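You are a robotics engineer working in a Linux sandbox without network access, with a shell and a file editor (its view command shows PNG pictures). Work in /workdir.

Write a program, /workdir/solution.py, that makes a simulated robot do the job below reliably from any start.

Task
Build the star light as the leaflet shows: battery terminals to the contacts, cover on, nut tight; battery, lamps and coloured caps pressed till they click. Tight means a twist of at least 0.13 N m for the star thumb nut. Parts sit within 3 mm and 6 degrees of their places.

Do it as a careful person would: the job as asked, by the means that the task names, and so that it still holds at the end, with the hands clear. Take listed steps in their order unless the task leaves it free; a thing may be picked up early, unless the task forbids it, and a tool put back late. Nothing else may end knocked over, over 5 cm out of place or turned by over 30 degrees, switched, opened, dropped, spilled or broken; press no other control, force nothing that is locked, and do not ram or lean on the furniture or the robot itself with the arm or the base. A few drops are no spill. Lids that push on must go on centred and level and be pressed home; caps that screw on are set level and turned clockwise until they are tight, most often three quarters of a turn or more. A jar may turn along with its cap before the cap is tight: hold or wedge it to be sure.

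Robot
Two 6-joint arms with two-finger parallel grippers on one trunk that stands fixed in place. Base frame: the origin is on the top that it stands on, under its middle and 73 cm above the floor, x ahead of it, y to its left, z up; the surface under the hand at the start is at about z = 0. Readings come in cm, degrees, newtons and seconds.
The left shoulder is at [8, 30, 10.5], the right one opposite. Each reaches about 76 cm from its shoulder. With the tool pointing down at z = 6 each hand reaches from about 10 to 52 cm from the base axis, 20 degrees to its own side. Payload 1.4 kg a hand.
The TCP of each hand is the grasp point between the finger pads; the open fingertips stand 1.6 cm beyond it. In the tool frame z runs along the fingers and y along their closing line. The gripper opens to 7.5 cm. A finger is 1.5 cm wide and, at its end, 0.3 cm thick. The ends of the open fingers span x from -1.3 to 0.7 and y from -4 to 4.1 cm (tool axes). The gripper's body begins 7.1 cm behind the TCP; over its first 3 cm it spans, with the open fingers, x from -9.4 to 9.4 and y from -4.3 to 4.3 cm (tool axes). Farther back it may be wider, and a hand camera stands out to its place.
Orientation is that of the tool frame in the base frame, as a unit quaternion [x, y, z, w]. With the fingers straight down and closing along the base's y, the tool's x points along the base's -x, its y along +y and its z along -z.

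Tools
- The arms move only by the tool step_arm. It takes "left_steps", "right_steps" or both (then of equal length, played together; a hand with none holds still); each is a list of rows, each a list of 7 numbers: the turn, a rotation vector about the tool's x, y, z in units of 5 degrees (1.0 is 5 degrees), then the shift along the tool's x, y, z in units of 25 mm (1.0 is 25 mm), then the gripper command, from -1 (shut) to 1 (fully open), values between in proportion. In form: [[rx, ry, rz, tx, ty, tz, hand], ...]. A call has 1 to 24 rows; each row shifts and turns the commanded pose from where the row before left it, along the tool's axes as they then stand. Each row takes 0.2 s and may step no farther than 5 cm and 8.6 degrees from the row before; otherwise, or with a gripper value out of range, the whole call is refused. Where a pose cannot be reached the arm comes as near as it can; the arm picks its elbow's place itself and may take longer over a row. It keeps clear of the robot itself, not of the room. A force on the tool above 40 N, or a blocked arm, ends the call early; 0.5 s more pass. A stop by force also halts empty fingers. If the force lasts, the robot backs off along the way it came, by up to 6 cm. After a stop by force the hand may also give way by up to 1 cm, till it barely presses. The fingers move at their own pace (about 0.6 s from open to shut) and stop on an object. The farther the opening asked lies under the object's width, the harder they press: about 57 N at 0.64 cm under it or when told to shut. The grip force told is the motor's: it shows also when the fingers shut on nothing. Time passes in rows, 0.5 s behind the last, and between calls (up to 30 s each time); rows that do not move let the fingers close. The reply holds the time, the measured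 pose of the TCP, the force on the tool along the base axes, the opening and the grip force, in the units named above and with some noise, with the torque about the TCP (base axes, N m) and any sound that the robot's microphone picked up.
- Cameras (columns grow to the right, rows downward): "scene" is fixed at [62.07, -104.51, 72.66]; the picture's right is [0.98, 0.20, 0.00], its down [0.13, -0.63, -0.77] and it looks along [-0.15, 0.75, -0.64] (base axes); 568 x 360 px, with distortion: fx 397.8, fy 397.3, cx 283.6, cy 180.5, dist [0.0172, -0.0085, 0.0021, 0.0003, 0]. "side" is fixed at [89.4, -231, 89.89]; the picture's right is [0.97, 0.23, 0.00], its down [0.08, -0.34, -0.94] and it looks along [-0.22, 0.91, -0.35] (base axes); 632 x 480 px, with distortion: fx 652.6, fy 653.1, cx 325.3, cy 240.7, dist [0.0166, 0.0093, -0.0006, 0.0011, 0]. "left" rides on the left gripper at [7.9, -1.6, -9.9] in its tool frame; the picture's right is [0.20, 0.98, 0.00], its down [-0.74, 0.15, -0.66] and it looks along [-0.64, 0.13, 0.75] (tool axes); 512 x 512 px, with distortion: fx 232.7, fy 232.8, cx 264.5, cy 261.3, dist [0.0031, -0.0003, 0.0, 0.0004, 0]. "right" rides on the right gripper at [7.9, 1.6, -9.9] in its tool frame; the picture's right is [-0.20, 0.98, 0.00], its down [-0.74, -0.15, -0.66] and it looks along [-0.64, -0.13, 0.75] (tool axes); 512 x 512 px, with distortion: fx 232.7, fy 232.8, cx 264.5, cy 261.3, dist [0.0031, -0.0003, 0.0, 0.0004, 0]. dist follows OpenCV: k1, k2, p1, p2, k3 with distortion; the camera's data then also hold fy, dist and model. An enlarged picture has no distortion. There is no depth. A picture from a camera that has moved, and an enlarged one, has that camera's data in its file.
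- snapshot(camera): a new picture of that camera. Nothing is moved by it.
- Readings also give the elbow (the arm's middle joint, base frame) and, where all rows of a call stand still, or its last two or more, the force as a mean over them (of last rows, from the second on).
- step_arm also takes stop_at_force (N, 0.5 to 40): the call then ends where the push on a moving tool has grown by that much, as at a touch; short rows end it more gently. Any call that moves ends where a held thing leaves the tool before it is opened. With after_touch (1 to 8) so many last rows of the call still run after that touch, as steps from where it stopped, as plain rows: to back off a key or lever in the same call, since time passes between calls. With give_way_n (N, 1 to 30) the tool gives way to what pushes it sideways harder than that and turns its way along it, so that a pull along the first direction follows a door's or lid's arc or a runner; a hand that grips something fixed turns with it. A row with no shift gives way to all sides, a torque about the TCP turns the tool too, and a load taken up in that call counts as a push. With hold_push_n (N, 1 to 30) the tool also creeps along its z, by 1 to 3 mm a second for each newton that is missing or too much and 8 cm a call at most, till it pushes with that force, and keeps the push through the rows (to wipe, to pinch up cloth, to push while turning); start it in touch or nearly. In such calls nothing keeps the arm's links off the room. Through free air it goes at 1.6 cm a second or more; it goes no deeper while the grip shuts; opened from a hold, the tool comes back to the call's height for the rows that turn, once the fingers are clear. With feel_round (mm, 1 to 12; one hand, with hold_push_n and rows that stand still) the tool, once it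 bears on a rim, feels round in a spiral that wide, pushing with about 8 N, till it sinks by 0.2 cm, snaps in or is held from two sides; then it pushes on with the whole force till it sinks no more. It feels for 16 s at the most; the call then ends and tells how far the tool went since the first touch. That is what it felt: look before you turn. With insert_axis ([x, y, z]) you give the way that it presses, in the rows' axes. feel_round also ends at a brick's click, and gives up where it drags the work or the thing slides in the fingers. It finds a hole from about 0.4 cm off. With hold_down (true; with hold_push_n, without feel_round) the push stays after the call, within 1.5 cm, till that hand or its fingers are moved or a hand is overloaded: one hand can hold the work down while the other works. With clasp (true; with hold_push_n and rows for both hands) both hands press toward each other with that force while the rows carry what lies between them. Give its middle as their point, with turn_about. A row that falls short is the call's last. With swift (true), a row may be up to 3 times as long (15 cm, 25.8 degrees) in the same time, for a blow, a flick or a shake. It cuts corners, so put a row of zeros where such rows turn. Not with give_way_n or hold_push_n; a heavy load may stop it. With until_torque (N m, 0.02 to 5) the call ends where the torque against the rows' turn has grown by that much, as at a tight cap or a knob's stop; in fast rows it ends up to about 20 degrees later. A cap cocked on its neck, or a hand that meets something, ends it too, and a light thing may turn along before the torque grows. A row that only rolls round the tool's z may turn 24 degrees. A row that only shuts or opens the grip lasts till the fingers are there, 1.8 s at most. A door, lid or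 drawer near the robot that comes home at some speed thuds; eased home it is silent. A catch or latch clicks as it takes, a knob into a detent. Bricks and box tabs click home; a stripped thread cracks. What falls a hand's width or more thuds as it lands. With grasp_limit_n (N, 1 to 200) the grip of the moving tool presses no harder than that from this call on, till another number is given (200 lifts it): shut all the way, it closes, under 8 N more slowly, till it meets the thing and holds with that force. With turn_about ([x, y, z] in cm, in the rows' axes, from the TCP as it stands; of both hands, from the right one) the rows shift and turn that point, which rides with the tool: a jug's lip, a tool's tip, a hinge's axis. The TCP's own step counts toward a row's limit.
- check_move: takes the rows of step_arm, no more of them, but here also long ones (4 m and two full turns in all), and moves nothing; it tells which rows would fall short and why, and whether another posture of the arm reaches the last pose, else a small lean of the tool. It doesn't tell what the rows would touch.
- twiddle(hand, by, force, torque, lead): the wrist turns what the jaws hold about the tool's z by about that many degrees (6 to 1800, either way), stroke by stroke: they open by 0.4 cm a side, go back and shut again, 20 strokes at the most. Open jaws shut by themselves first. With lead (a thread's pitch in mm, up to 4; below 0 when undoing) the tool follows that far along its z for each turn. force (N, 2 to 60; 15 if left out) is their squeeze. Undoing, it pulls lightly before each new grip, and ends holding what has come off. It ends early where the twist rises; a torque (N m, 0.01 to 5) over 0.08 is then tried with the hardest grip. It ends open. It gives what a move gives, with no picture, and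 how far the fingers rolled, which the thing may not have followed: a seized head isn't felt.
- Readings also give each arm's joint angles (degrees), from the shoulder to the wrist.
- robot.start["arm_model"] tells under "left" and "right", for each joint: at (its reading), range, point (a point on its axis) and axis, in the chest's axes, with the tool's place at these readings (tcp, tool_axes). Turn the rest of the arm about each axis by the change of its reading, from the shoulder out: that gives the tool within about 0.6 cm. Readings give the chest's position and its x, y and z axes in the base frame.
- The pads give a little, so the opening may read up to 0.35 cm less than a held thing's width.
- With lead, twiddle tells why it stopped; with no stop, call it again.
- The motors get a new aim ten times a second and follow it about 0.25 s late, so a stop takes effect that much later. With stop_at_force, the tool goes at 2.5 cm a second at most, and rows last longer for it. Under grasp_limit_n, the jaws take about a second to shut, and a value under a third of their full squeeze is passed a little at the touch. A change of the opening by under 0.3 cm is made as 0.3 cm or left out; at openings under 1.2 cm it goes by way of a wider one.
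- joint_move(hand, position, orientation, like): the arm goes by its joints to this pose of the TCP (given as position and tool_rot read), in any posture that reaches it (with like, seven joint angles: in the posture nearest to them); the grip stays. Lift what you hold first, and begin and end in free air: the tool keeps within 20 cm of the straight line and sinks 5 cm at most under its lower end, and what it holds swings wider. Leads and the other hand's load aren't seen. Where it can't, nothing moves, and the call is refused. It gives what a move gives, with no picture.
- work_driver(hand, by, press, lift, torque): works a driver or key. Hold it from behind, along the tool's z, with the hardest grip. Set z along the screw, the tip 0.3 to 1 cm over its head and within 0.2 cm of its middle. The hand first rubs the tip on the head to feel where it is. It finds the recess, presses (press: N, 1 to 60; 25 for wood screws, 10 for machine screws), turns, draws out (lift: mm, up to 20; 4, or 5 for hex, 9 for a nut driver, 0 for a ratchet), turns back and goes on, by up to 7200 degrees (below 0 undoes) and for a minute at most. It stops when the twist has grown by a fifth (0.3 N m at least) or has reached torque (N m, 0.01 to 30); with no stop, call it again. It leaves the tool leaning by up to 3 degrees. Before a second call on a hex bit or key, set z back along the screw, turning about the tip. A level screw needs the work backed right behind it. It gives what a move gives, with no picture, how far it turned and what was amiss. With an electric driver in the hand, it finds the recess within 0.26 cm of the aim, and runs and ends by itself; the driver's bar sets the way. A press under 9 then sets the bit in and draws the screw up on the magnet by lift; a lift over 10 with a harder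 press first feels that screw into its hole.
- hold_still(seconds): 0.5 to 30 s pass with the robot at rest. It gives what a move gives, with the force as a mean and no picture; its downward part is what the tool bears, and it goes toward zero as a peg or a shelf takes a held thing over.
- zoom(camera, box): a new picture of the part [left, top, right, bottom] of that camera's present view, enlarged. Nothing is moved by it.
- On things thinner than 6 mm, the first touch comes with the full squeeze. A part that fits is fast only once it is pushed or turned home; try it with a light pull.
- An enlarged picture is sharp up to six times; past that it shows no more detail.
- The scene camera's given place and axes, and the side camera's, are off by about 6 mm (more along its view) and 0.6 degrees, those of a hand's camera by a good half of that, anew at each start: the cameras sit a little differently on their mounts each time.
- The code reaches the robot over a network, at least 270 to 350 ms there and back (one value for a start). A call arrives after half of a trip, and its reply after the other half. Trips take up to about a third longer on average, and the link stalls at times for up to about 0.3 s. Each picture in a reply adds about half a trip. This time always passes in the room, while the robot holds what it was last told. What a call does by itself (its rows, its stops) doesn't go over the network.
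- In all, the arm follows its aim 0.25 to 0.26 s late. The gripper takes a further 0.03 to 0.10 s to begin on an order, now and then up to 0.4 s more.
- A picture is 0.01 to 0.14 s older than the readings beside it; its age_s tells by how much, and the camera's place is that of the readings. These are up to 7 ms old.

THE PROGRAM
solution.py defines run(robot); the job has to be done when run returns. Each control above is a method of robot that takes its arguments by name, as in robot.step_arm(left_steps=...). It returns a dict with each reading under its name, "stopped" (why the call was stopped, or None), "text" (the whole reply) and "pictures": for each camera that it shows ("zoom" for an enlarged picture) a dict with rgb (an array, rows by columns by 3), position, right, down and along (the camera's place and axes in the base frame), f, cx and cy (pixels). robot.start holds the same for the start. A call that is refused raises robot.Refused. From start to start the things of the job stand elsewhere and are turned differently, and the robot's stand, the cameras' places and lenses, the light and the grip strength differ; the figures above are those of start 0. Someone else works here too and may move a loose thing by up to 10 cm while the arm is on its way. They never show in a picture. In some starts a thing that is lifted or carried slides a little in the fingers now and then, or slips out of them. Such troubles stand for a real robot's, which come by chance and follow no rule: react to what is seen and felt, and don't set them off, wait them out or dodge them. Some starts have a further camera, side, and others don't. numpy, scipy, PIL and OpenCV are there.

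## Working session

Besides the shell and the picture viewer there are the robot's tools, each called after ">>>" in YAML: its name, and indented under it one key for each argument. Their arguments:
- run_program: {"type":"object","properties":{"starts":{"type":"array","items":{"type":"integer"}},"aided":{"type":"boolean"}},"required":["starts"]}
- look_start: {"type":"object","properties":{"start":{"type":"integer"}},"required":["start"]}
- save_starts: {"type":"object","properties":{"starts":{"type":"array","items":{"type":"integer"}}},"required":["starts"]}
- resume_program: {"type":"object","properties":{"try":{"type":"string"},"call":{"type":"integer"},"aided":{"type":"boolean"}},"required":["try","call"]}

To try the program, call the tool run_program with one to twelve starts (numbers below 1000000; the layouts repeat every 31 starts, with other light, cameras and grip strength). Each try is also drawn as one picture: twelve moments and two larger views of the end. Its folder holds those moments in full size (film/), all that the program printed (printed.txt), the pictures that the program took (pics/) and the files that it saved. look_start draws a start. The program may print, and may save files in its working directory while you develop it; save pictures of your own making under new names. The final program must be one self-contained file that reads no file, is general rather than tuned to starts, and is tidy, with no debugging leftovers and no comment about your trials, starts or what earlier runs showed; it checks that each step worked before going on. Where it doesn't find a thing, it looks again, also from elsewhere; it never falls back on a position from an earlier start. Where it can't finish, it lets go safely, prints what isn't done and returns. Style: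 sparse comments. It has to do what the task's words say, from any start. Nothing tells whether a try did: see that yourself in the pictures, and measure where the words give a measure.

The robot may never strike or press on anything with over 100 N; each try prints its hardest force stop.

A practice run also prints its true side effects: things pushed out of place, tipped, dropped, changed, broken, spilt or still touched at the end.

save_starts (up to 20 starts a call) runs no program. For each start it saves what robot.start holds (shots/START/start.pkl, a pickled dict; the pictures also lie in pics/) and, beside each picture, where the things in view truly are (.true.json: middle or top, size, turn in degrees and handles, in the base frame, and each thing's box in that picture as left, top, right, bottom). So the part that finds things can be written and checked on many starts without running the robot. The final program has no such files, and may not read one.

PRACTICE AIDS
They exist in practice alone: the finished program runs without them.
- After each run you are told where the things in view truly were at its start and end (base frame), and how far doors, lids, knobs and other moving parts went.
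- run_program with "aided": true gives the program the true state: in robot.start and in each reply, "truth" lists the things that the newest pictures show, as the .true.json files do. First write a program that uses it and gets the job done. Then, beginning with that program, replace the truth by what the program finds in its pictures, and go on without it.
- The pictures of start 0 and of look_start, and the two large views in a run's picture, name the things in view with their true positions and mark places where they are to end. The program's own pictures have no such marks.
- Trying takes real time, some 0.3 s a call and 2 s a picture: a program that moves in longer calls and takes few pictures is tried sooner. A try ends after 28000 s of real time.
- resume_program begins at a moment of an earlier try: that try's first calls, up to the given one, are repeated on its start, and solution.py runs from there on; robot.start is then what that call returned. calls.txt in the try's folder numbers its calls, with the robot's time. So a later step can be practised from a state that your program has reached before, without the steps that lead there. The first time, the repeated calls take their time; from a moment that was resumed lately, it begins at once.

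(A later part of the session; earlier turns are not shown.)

```bash
cd /workdir && cat mont.py; for s in 860 861 863 879; do echo == $s; ls runs/076_start$s/pics/*_zoom.png | wc -l; ls runs/076_start$s/pics/*_zoom.png | sed 's#.*/##' | tr '\n' ' '; echo; done; cat runs/076_start860/pics/764_zoom.json
```

```text
import sys, cv2, numpy as np
def mont(ims, cols, out, labels=None, scale=1):
    ims=[cv2.resize(i,None,fx=scale,fy=scale,interpolation=cv2.INTER_CUBIC if scale>1 else cv2.INTER_AREA) if scale!=1 else i for i in ims]
    h=max(i.shape[0] for i in ims); w=max(i.shape[1] for i in ims)
    rows=(len(ims)+cols-1)//cols
    M=np.zeros((rows*h,cols*w,3),np.uint8)
    for k,i in enumerate(ims):
        r,c=divmod(k,cols); M[r*h:r*h+i.shape[0],c*w:c*w+i.shape[1]]=i
        if labels: cv2.putText(M,str(labels[k]),(c*w+4,r*h+18),0,0.6,(0,0,255),2)
    cv2.imwrite(out,M)
if __name__=='__main__':
    out=sys.argv[1]; cols=int(sys.argv[2]); sc=float(sys.argv[3]); fs=sys.argv[4:]
    mont([cv2.imread(f) for f in fs],cols,out,[f.split('/')[-1][:-4] if 'shots' not in f else f.split('/')[1] for f in fs],sc)
== 860
86
031_zoom.png 033_zoom.png 035_zoom.png 036_zoom.png 038_zoom.png 043_zoom.png 044_zoom.png 046_zoom.png 047_zoom.png 049_zoom.png 054_zoom.png 059_zoom.png 065_zoom.png 070_zoom.png 091_zoom.png 105_zoom.png 107_zoom.png 125_zoom.png 147_zoom.png 163_zoom.png 165_zoom.png 182_zoom.png 186_zoom.png 200_zoom.png 202_zoom.png 222_zoom.png 234_zoom.png 246_zoom.png 258_zoom.png 270_zoom.png 282_zoom.png 294_zoom.png 305_zoom.png 317_zoom.png 329_zoom.png 342_zoom.png 363_zoom.png 373_zoom.png 375_zoom.png 393_zoom.png 405_zoom.png 407_zoom.png 423_zoom.png 443_zoom.png 457_zoom.png 459_zoom.png 473_zoom.png 484_zoom.png 486_zoom.png 507_zoom.png 527_zoom.png 538_zoom.png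 540_zoom.png 557_zoom.png 571_zoom.png 591_zoom.png 601_zoom.png 603_zoom.png 621_zoom.png 637_zoom.png 658_zoom.png 669_zoom.png 671_zoom.png 690_zoom.png 703_zoom.png 716_zoom.png 718_zoom.png 735_zoom.png 747_zoom.png 762_zoom.png 764_zoom.png 780_zoom.png 790_zoom.png 801_zoom.png 803_zoom.png 818_zoom.png 832_zoom.png 849_zoom.png 862_zoom.png 864_zoom.png 878_zoom.png 893_zoom.png 913_zoom.png 926_zoom.png 928_zoom.png 942_zoom.png 
== 861
96
033_zoom.png 035_zoom.png 037_zoom.png 039_zoom.png 040_zoom.png 042_zoom.png 043_zoom.png 045_zoom.png 050_zoom.png 051_zoom.png 053_zoom.png 055_zoom.png 067_zoom.png 072_zoom.png 078_zoom.png 079_zoom.png 093_zoom.png 095_zoom.png 123_zoom.png 136_zoom.png 139_zoom.png 155_zoom.png 159_zoom.png 160_zoom.png 161_zoom.png 173_zoom.png 175_zoom.png 195_zoom.png 207_zoom.png 219_zoom.png 231_zoom.png 243_zoom.png 255_zoom.png 267_zoom.png 279_zoom.png 290_zoom.png 302_zoom.png 315_zoom.png 327_zoom.png 329_zoom.png 341_zoom.png 359_zoom.png 360_zoom.png 380_zoom.png 393_zoom.png 395_zoom.png 414_zoom.png 431_zoom.png 451_zoom.png 462_zoom.png 464_zoom.png 479_zoom.png 494_zoom.png 515_zoom.png 526_zoom.png 528_zoom.png 542_zoom.png 559_zoom.png 565_zoom.png 580_zoom.png 582_zoom.png 586_zoom.png 609_zoom.png 620_zoom.png 622_zoom.png 634_zoom.png 651_zoom.png 657_zoom.png 671_zoom.png 675_zoom.png 691_zoom.png 704_zoom.png 706_zoom.png 721_zoom.png 734_zoom.png 752_zoom.png 763_zoom.png 765_zoom.png 779_zoom.png 792_zoom.png 810_zoom.png 821_zoom.png 823_zoom.png 836_zoom.png 850_zoom.png 868_zoom.png 879_zoom.png 881_zoom.png 899_zoom.png 912_zoom.png 921_zoom.png 925_zoom.png 941_zoom.png 951_zoom.png 953_zoom.png 970_zoom.png 
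== 863
83
036_zoom.png 038_zoom.png 040_zoom.png 042_zoom.png 044_zoom.png 045_zoom.png 047_zoom.png 048_zoom.png 049_zoom.png 054_zoom.png 056_zoom.png 057_zoom.png 058_zoom.png 064_zoom.png 069_zoom.png 074_zoom.png 075_zoom.png 091_zoom.png 093_zoom.png 111_zoom.png 112_zoom.png 123_zoom.png 125_zoom.png 138_zoom.png 143_zoom.png 154_zoom.png 156_zoom.png 174_zoom.png 186_zoom.png 198_zoom.png 210_zoom.png 222_zoom.png 234_zoom.png 246_zoom.png 258_zoom.png 270_zoom.png 282_zoom.png 295_zoom.png 306_zoom.png 308_zoom.png 321_zoom.png 334_zoom.png 336_zoom.png 353_zoom.png 374_zoom.png 384_zoom.png 386_zoom.png 399_zoom.png 419_zoom.png 439_zoom.png 449_zoom.png 451_zoom.png 467_zoom.png 483_zoom.png 503_zoom.png 515_zoom.png 517_zoom.png 530_zoom.png 546_zoom.png 565_zoom.png 577_zoom.png 579_zoom.png 593_zoom.png 611_zoom.png 621_zoom.png 623_zoom.png 638_zoom.png 648_zoom.png 658_zoom.png 660_zoom.png 675_zoom.png 685_zoom.png 696_zoom.png 698_zoom.png 713_zoom.png 725_zoom.png 737_zoom.png 739_zoom.png 757_zoom.png 769_zoom.png 780_zoom.png 782_zoom.png 802_zoom.png 
== 879
106
031_zoom.png 032_zoom.png 034_zoom.png 036_zoom.png 038_zoom.png 039_zoom.png 041_zoom.png 042_zoom.png 048_zoom.png 049_zoom.png 051_zoom.png 053_zoom.png 054_zoom.png 056_zoom.png 061_zoom.png 062_zoom.png 063_zoom.png 075_zoom.png 077_zoom.png 094_zoom.png 1001_zoom.png 1015_zoom.png 109_zoom.png 111_zoom.png 128_zoom.png 133_zoom.png 153_zoom.png 168_zoom.png 169_zoom.png 174_zoom.png 187_zoom.png 189_zoom.png 205_zoom.png 207_zoom.png 225_zoom.png 237_zoom.png 249_zoom.png 261_zoom.png 273_zoom.png 285_zoom.png 297_zoom.png 309_zoom.png 320_zoom.png 332_zoom.png 345_zoom.png 358_zoom.png 360_zoom.png 373_zoom.png 385_zoom.png 387_zoom.png 411_zoom.png 412_zoom.png 432_zoom.png 442_zoom.png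 444_zoom.png 460_zoom.png 472_zoom.png 474_zoom.png 490_zoom.png 491_zoom.png 510_zoom.png 524_zoom.png 526_zoom.png 543_zoom.png 561_zoom.png 581_zoom.png 582_zoom.png 595_zoom.png 597_zoom.png 615_zoom.png 629_zoom.png 630_zoom.png 649_zoom.png 662_zoom.png 664_zoom.png 678_zoom.png 693_zoom.png 694_zoom.png 707_zoom.png 709_zoom.png 722_zoom.png 735_zoom.png 753_zoom.png 764_zoom.png 766_zoom.png 781_zoom.png 782_zoom.png 787_zoom.png 797_zoom.png 799_zoom.png 817_zoom.png 830_zoom.png 848_zoom.png 860_zoom.png 862_zoom.png 877_zoom.png 889_zoom.png 905_zoom.png 909_zoom.png 928_zoom.png 939_zoom.png 941_zoom.png 956_zoom.png 969_zoom.png 989_zoom.png 999_zoom.png 
{"position": [42.14, -28.05, 22.14], "right": [0.9288, -0.3598, -0.0886], "down": [-0.3591, -0.9329, 0.0247], "along": [-0.0915, 0.0089, -0.9958], "f": 764.0, "cx": 241.1, "cy": 309.3, "age_s": 0.099}
```

```bash
cd /workdir && p=runs/076_start860/pics; python3 mont.py m860.png 5 0.6 $p/{621,637,658,669,671,690,703,716,718,735}_zoom.png
p=runs/076_start861/pics; python3 mont.py m861.png 5 0.6 $p/{634,651,657,671,675,691,704,706,721,734}_zoom.png
p=runs/076_start863/pics; python3 mont.py m863.png 5 0.6 $p/{530,546,565,577,579,593,611,621,623,638}_zoom.png
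p=runs/076_start879/pics; python3 mont.py m879.png 5 0.6 $p/{629,649,662,664,678,693,694,707,709,722}_zoom.png; ls -la m86?.png m879.png
```

```text
-rw-r--r-- 1 agent agent 1145826 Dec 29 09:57 m860.png
-rw-r--r-- 1 agent agent 1384234 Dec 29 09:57 m861.png
-rw-r--r-- 1 agent agent 1081859 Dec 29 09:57 m863.png
-rw-r--r-- 1 agent agent 1219175 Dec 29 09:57 m879.png
```

View /workdir/m860.png

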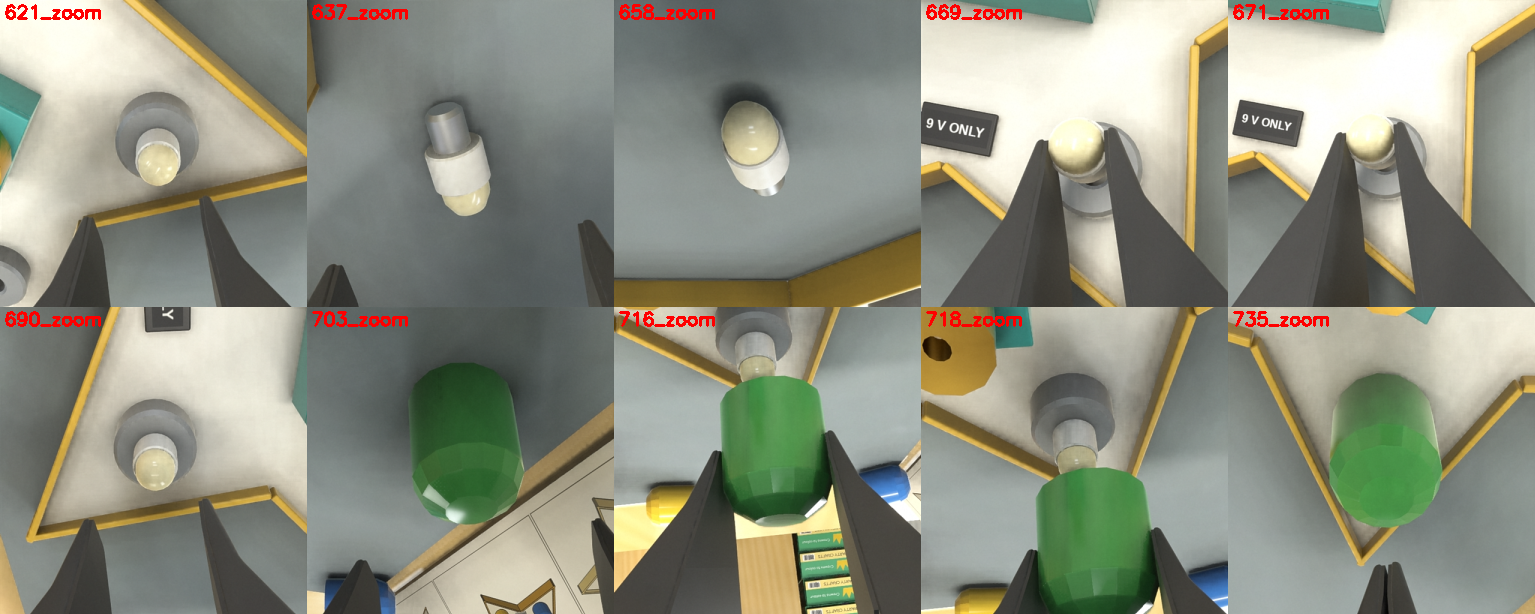

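View /workdir/m861.png

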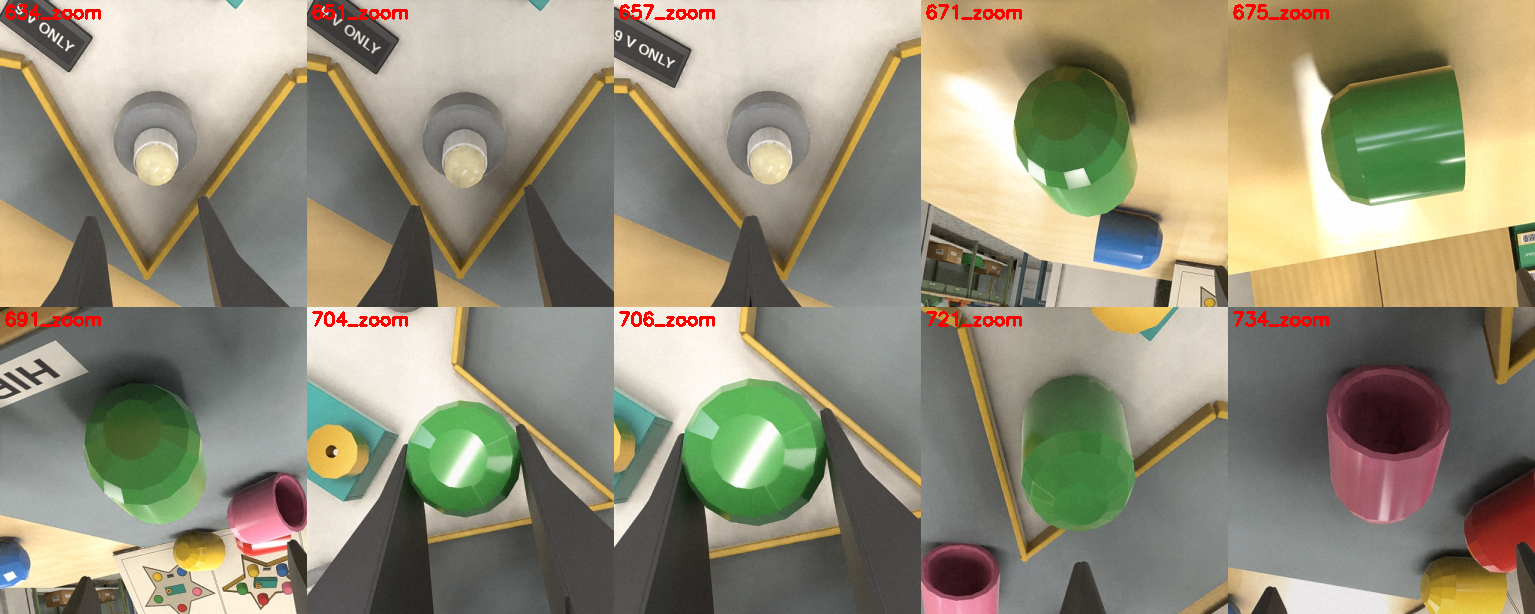

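View /workdir/m863.png

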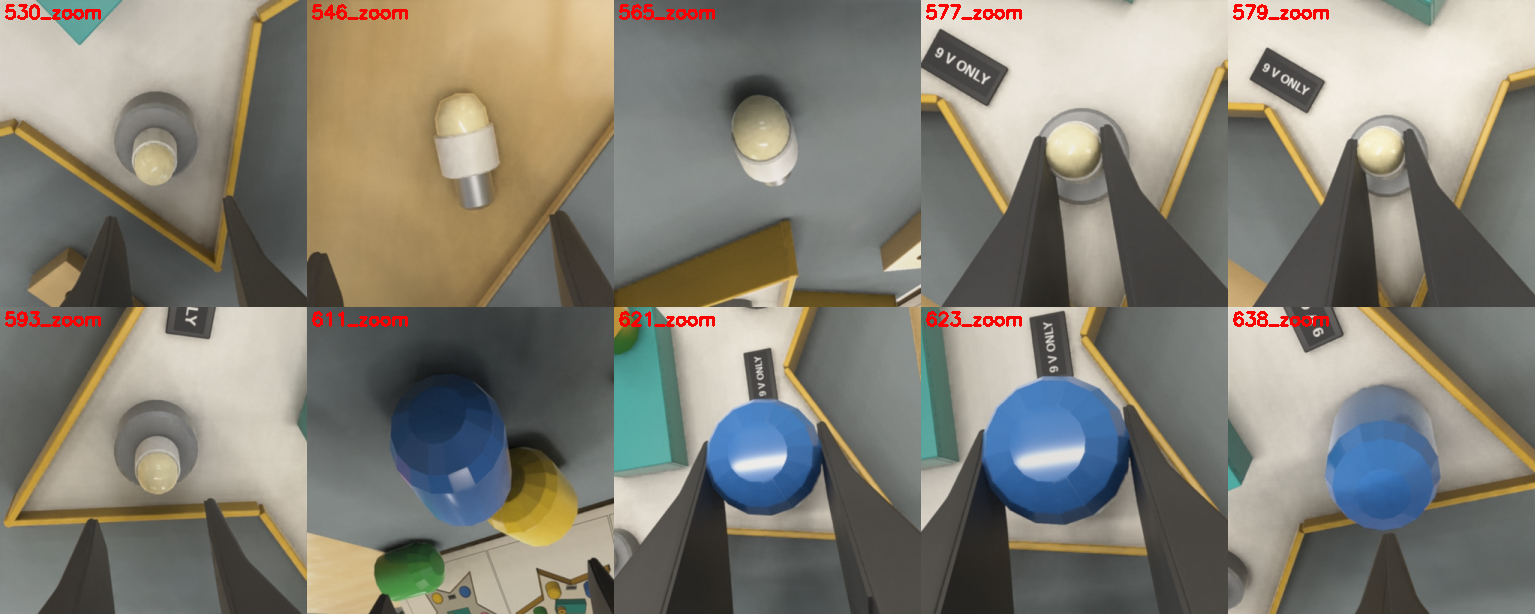

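View /workdir/m879.png

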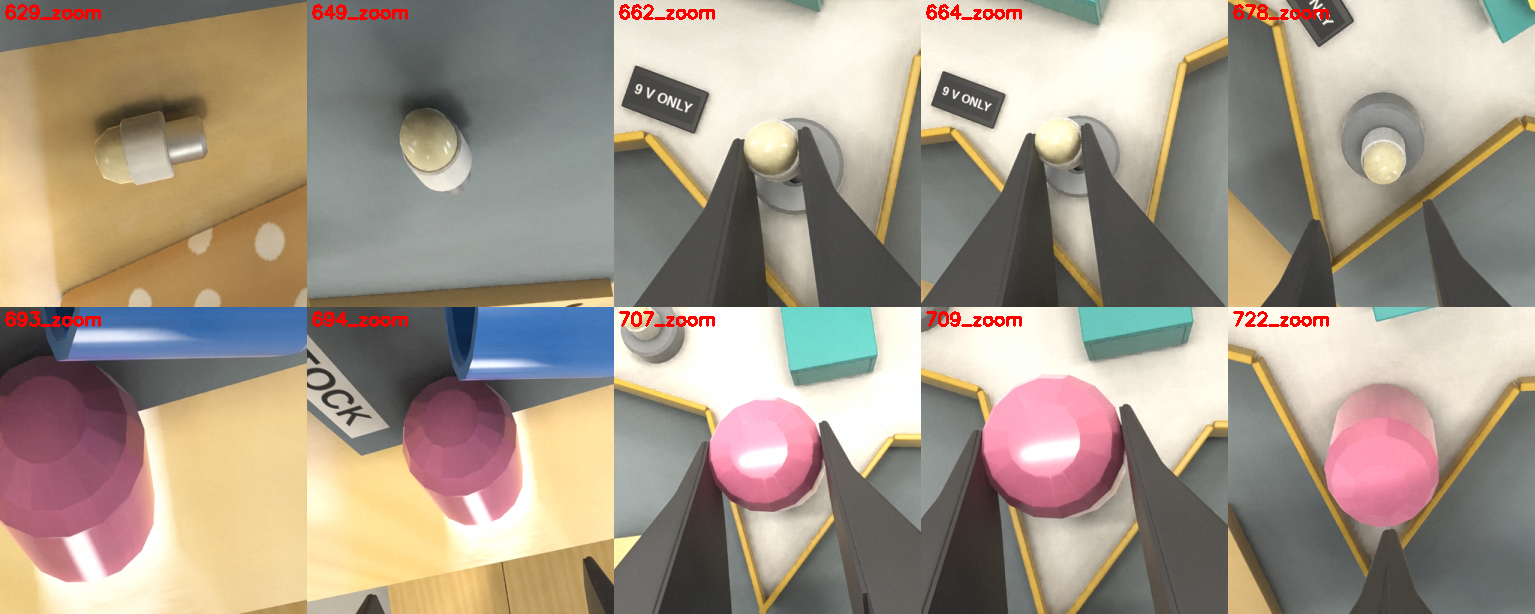

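```bash
cd /workdir && python3 mont.py mw.png 4 0.9 runs/076_start860/pics/{689,715}_right.png runs/076_start861/pics/{656,703}_right.png runs/076_start863/pics/{592,620}_right.png runs/076_start879/pics/{677,706}_right.png; ls -la mw.png
```

```text
[ WARN:0@0.018] global loadsave.cpp:275 findDecoder imread_('runs/076_start860/pics/715_right.png'): can't open/read file: check file path/integrity
[ WARN:0@0.028] global loadsave.cpp:275 findDecoder imread_('runs/076_start861/pics/703_right.png'): can't open/read file: check file path/integrity
[ WARN:0@0.037] global loadsave.cpp:275 findDecoder imread_('runs/076_start863/pics/620_right.png'): can't open/read file: check file path/integrity
[ WARN:0@0.046] global loadsave.cpp:275 findDecoder imread_('runs/076_start879/pics/706_right.png'): can't open/read file: check file path/integrity
Traceback (most recent call last):
  File "/workdir/mont.py", line 13, in <module>
    mont([cv2.imread(f) for f in fs],cols,out,[f.split('/')[-1][:-4] if 'shots' not in f else f.split('/')[1] for f in fs],sc)
    ~~~~^^^^^^^^^^^^^^^^^^^^^^^^^^^^^^^^^^^^^^^^^^^^^^^^^^^^^^^^^^^^^^^^^^^^^^^^^^^^^^^^^^^^^^^^^^^^^^^^^^^^^^^^^^^^^^^^^^^^^^
  File "/workdir/mont.py", line 3, in mont
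    ims=[cv2.resize(i,None,fx=scale,fy=scale,interpolation=cv2.INTER_CUBIC if scale>1 else cv2.INTER_AREA) if scale!=1 else i for i in ims]
         ~~~~~~~~~~^^^^^^^^^^^^^^^^^^^^^^^^^^^^^^^^^^^^^^^^^^^^^^^^^^^^^^^^^^^^^^^^^^^^^^^^^^^^^^^^^^^^^^^
cv2.error: OpenCV(4.12.0) /io/opencv/modules/imgproc/src/resize.cpp:4208: error: (-215:Assertion failed) !ssize.empty() in function 'resize'

ls: cannot access 'mw.png': No such file or directory
```

```bash
cd /workdir && python3 mont.py mw.png 4 0.9 runs/076_start860/pics/{689,717}_right.png runs/076_start861/pics/{656,705}_right.png runs/076_start863/pics/{592,622}_right.png runs/076_start879/pics/{677,708}_right.png; ls -la mw.png
```

```text
-rw-r--r-- 1 agent agent 2449610 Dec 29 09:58 mw.png
```

View /workdir/mw.png

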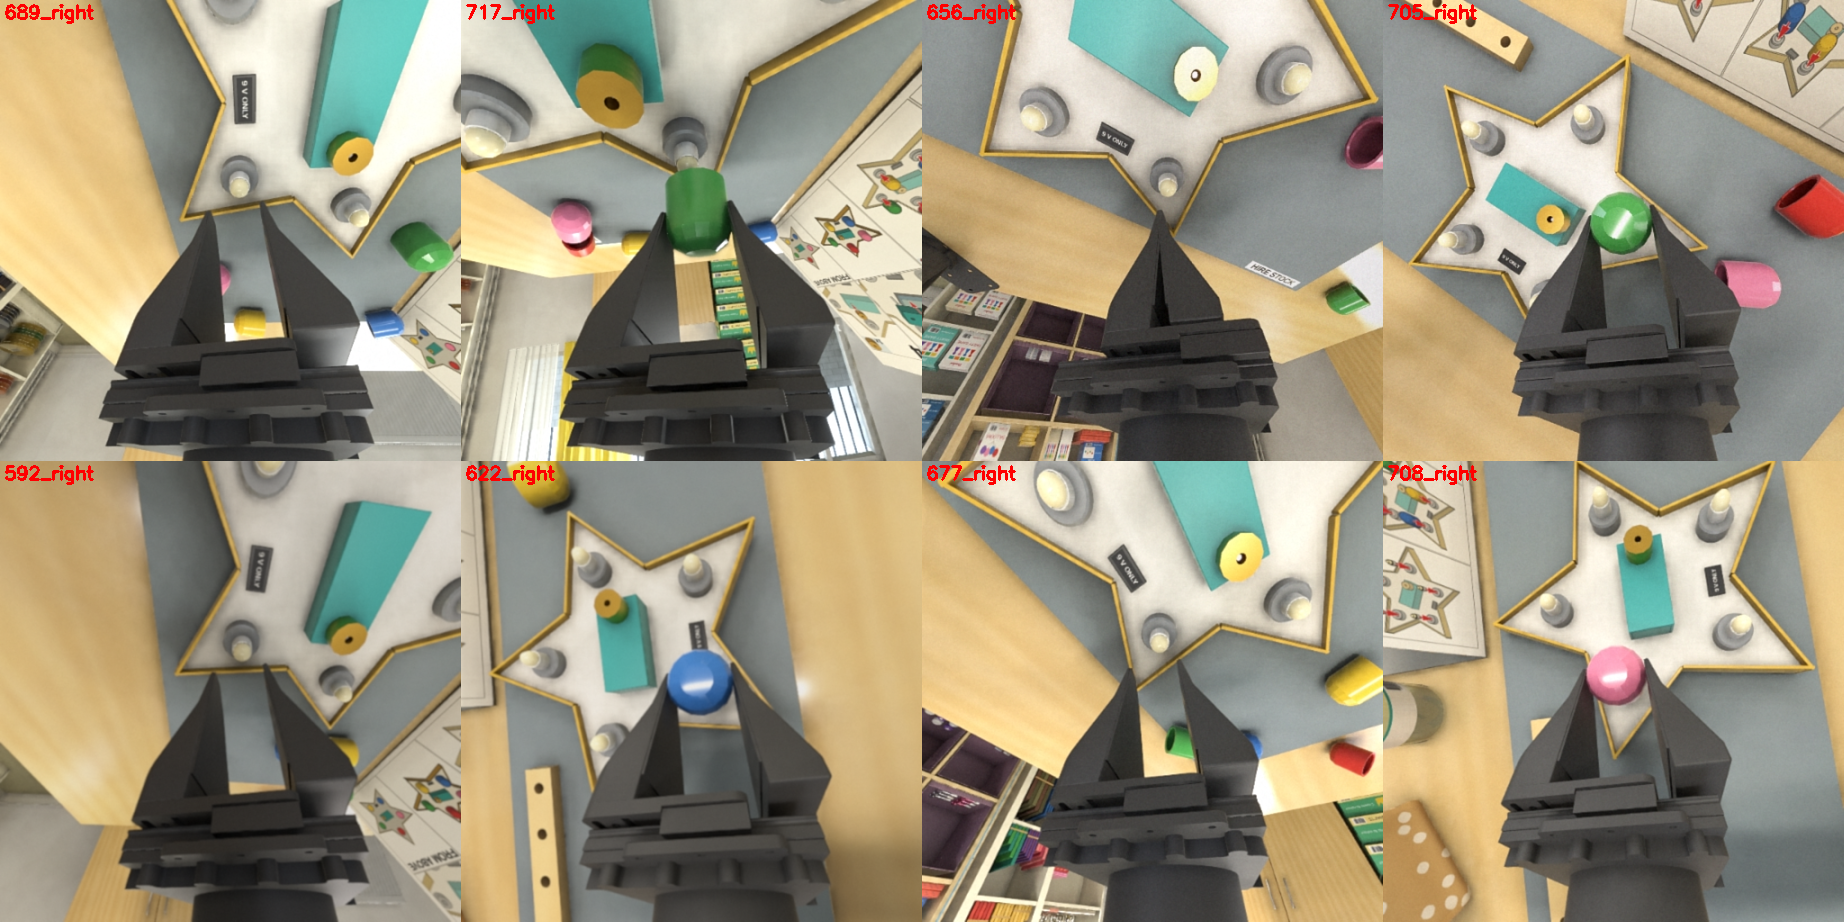

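```bash
cd /workdir && python3 mont.py mw.png 4 0.9 runs/076_start860/pics/{763,802,863,927}_right.png; ls -la mw.png
```

```text
-rw-r--r-- 1 agent agent 1138384 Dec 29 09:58 mw.png
```

View /workdir/mw.png

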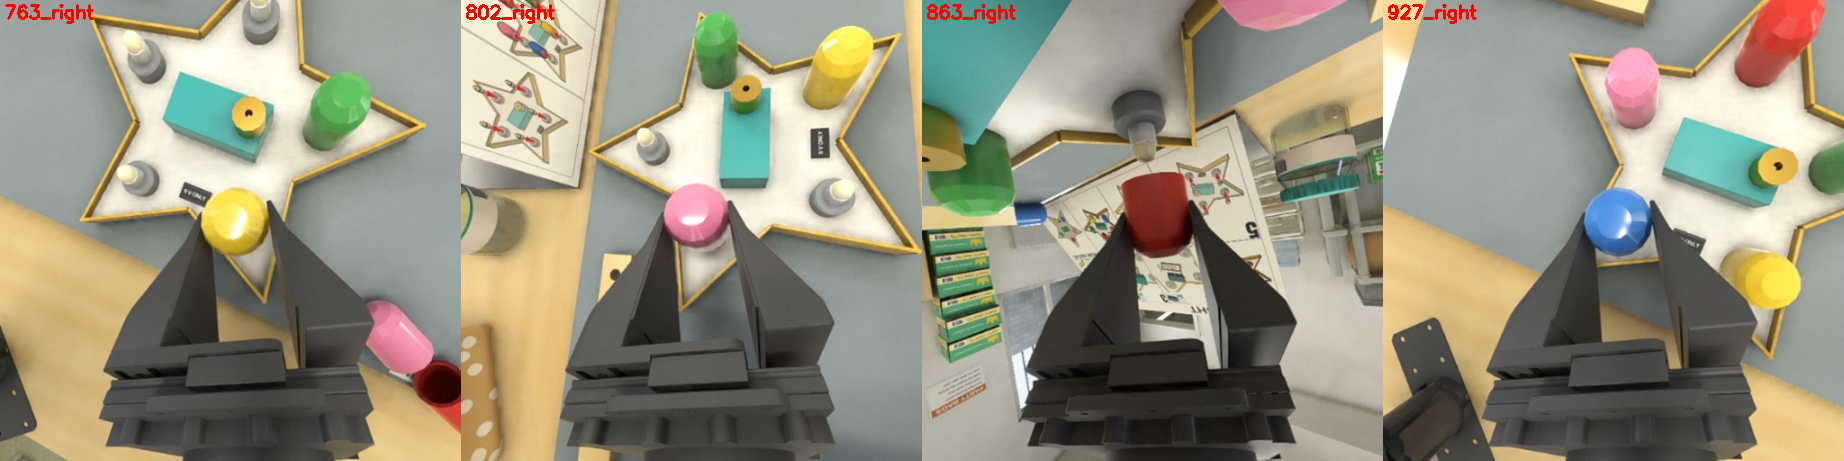

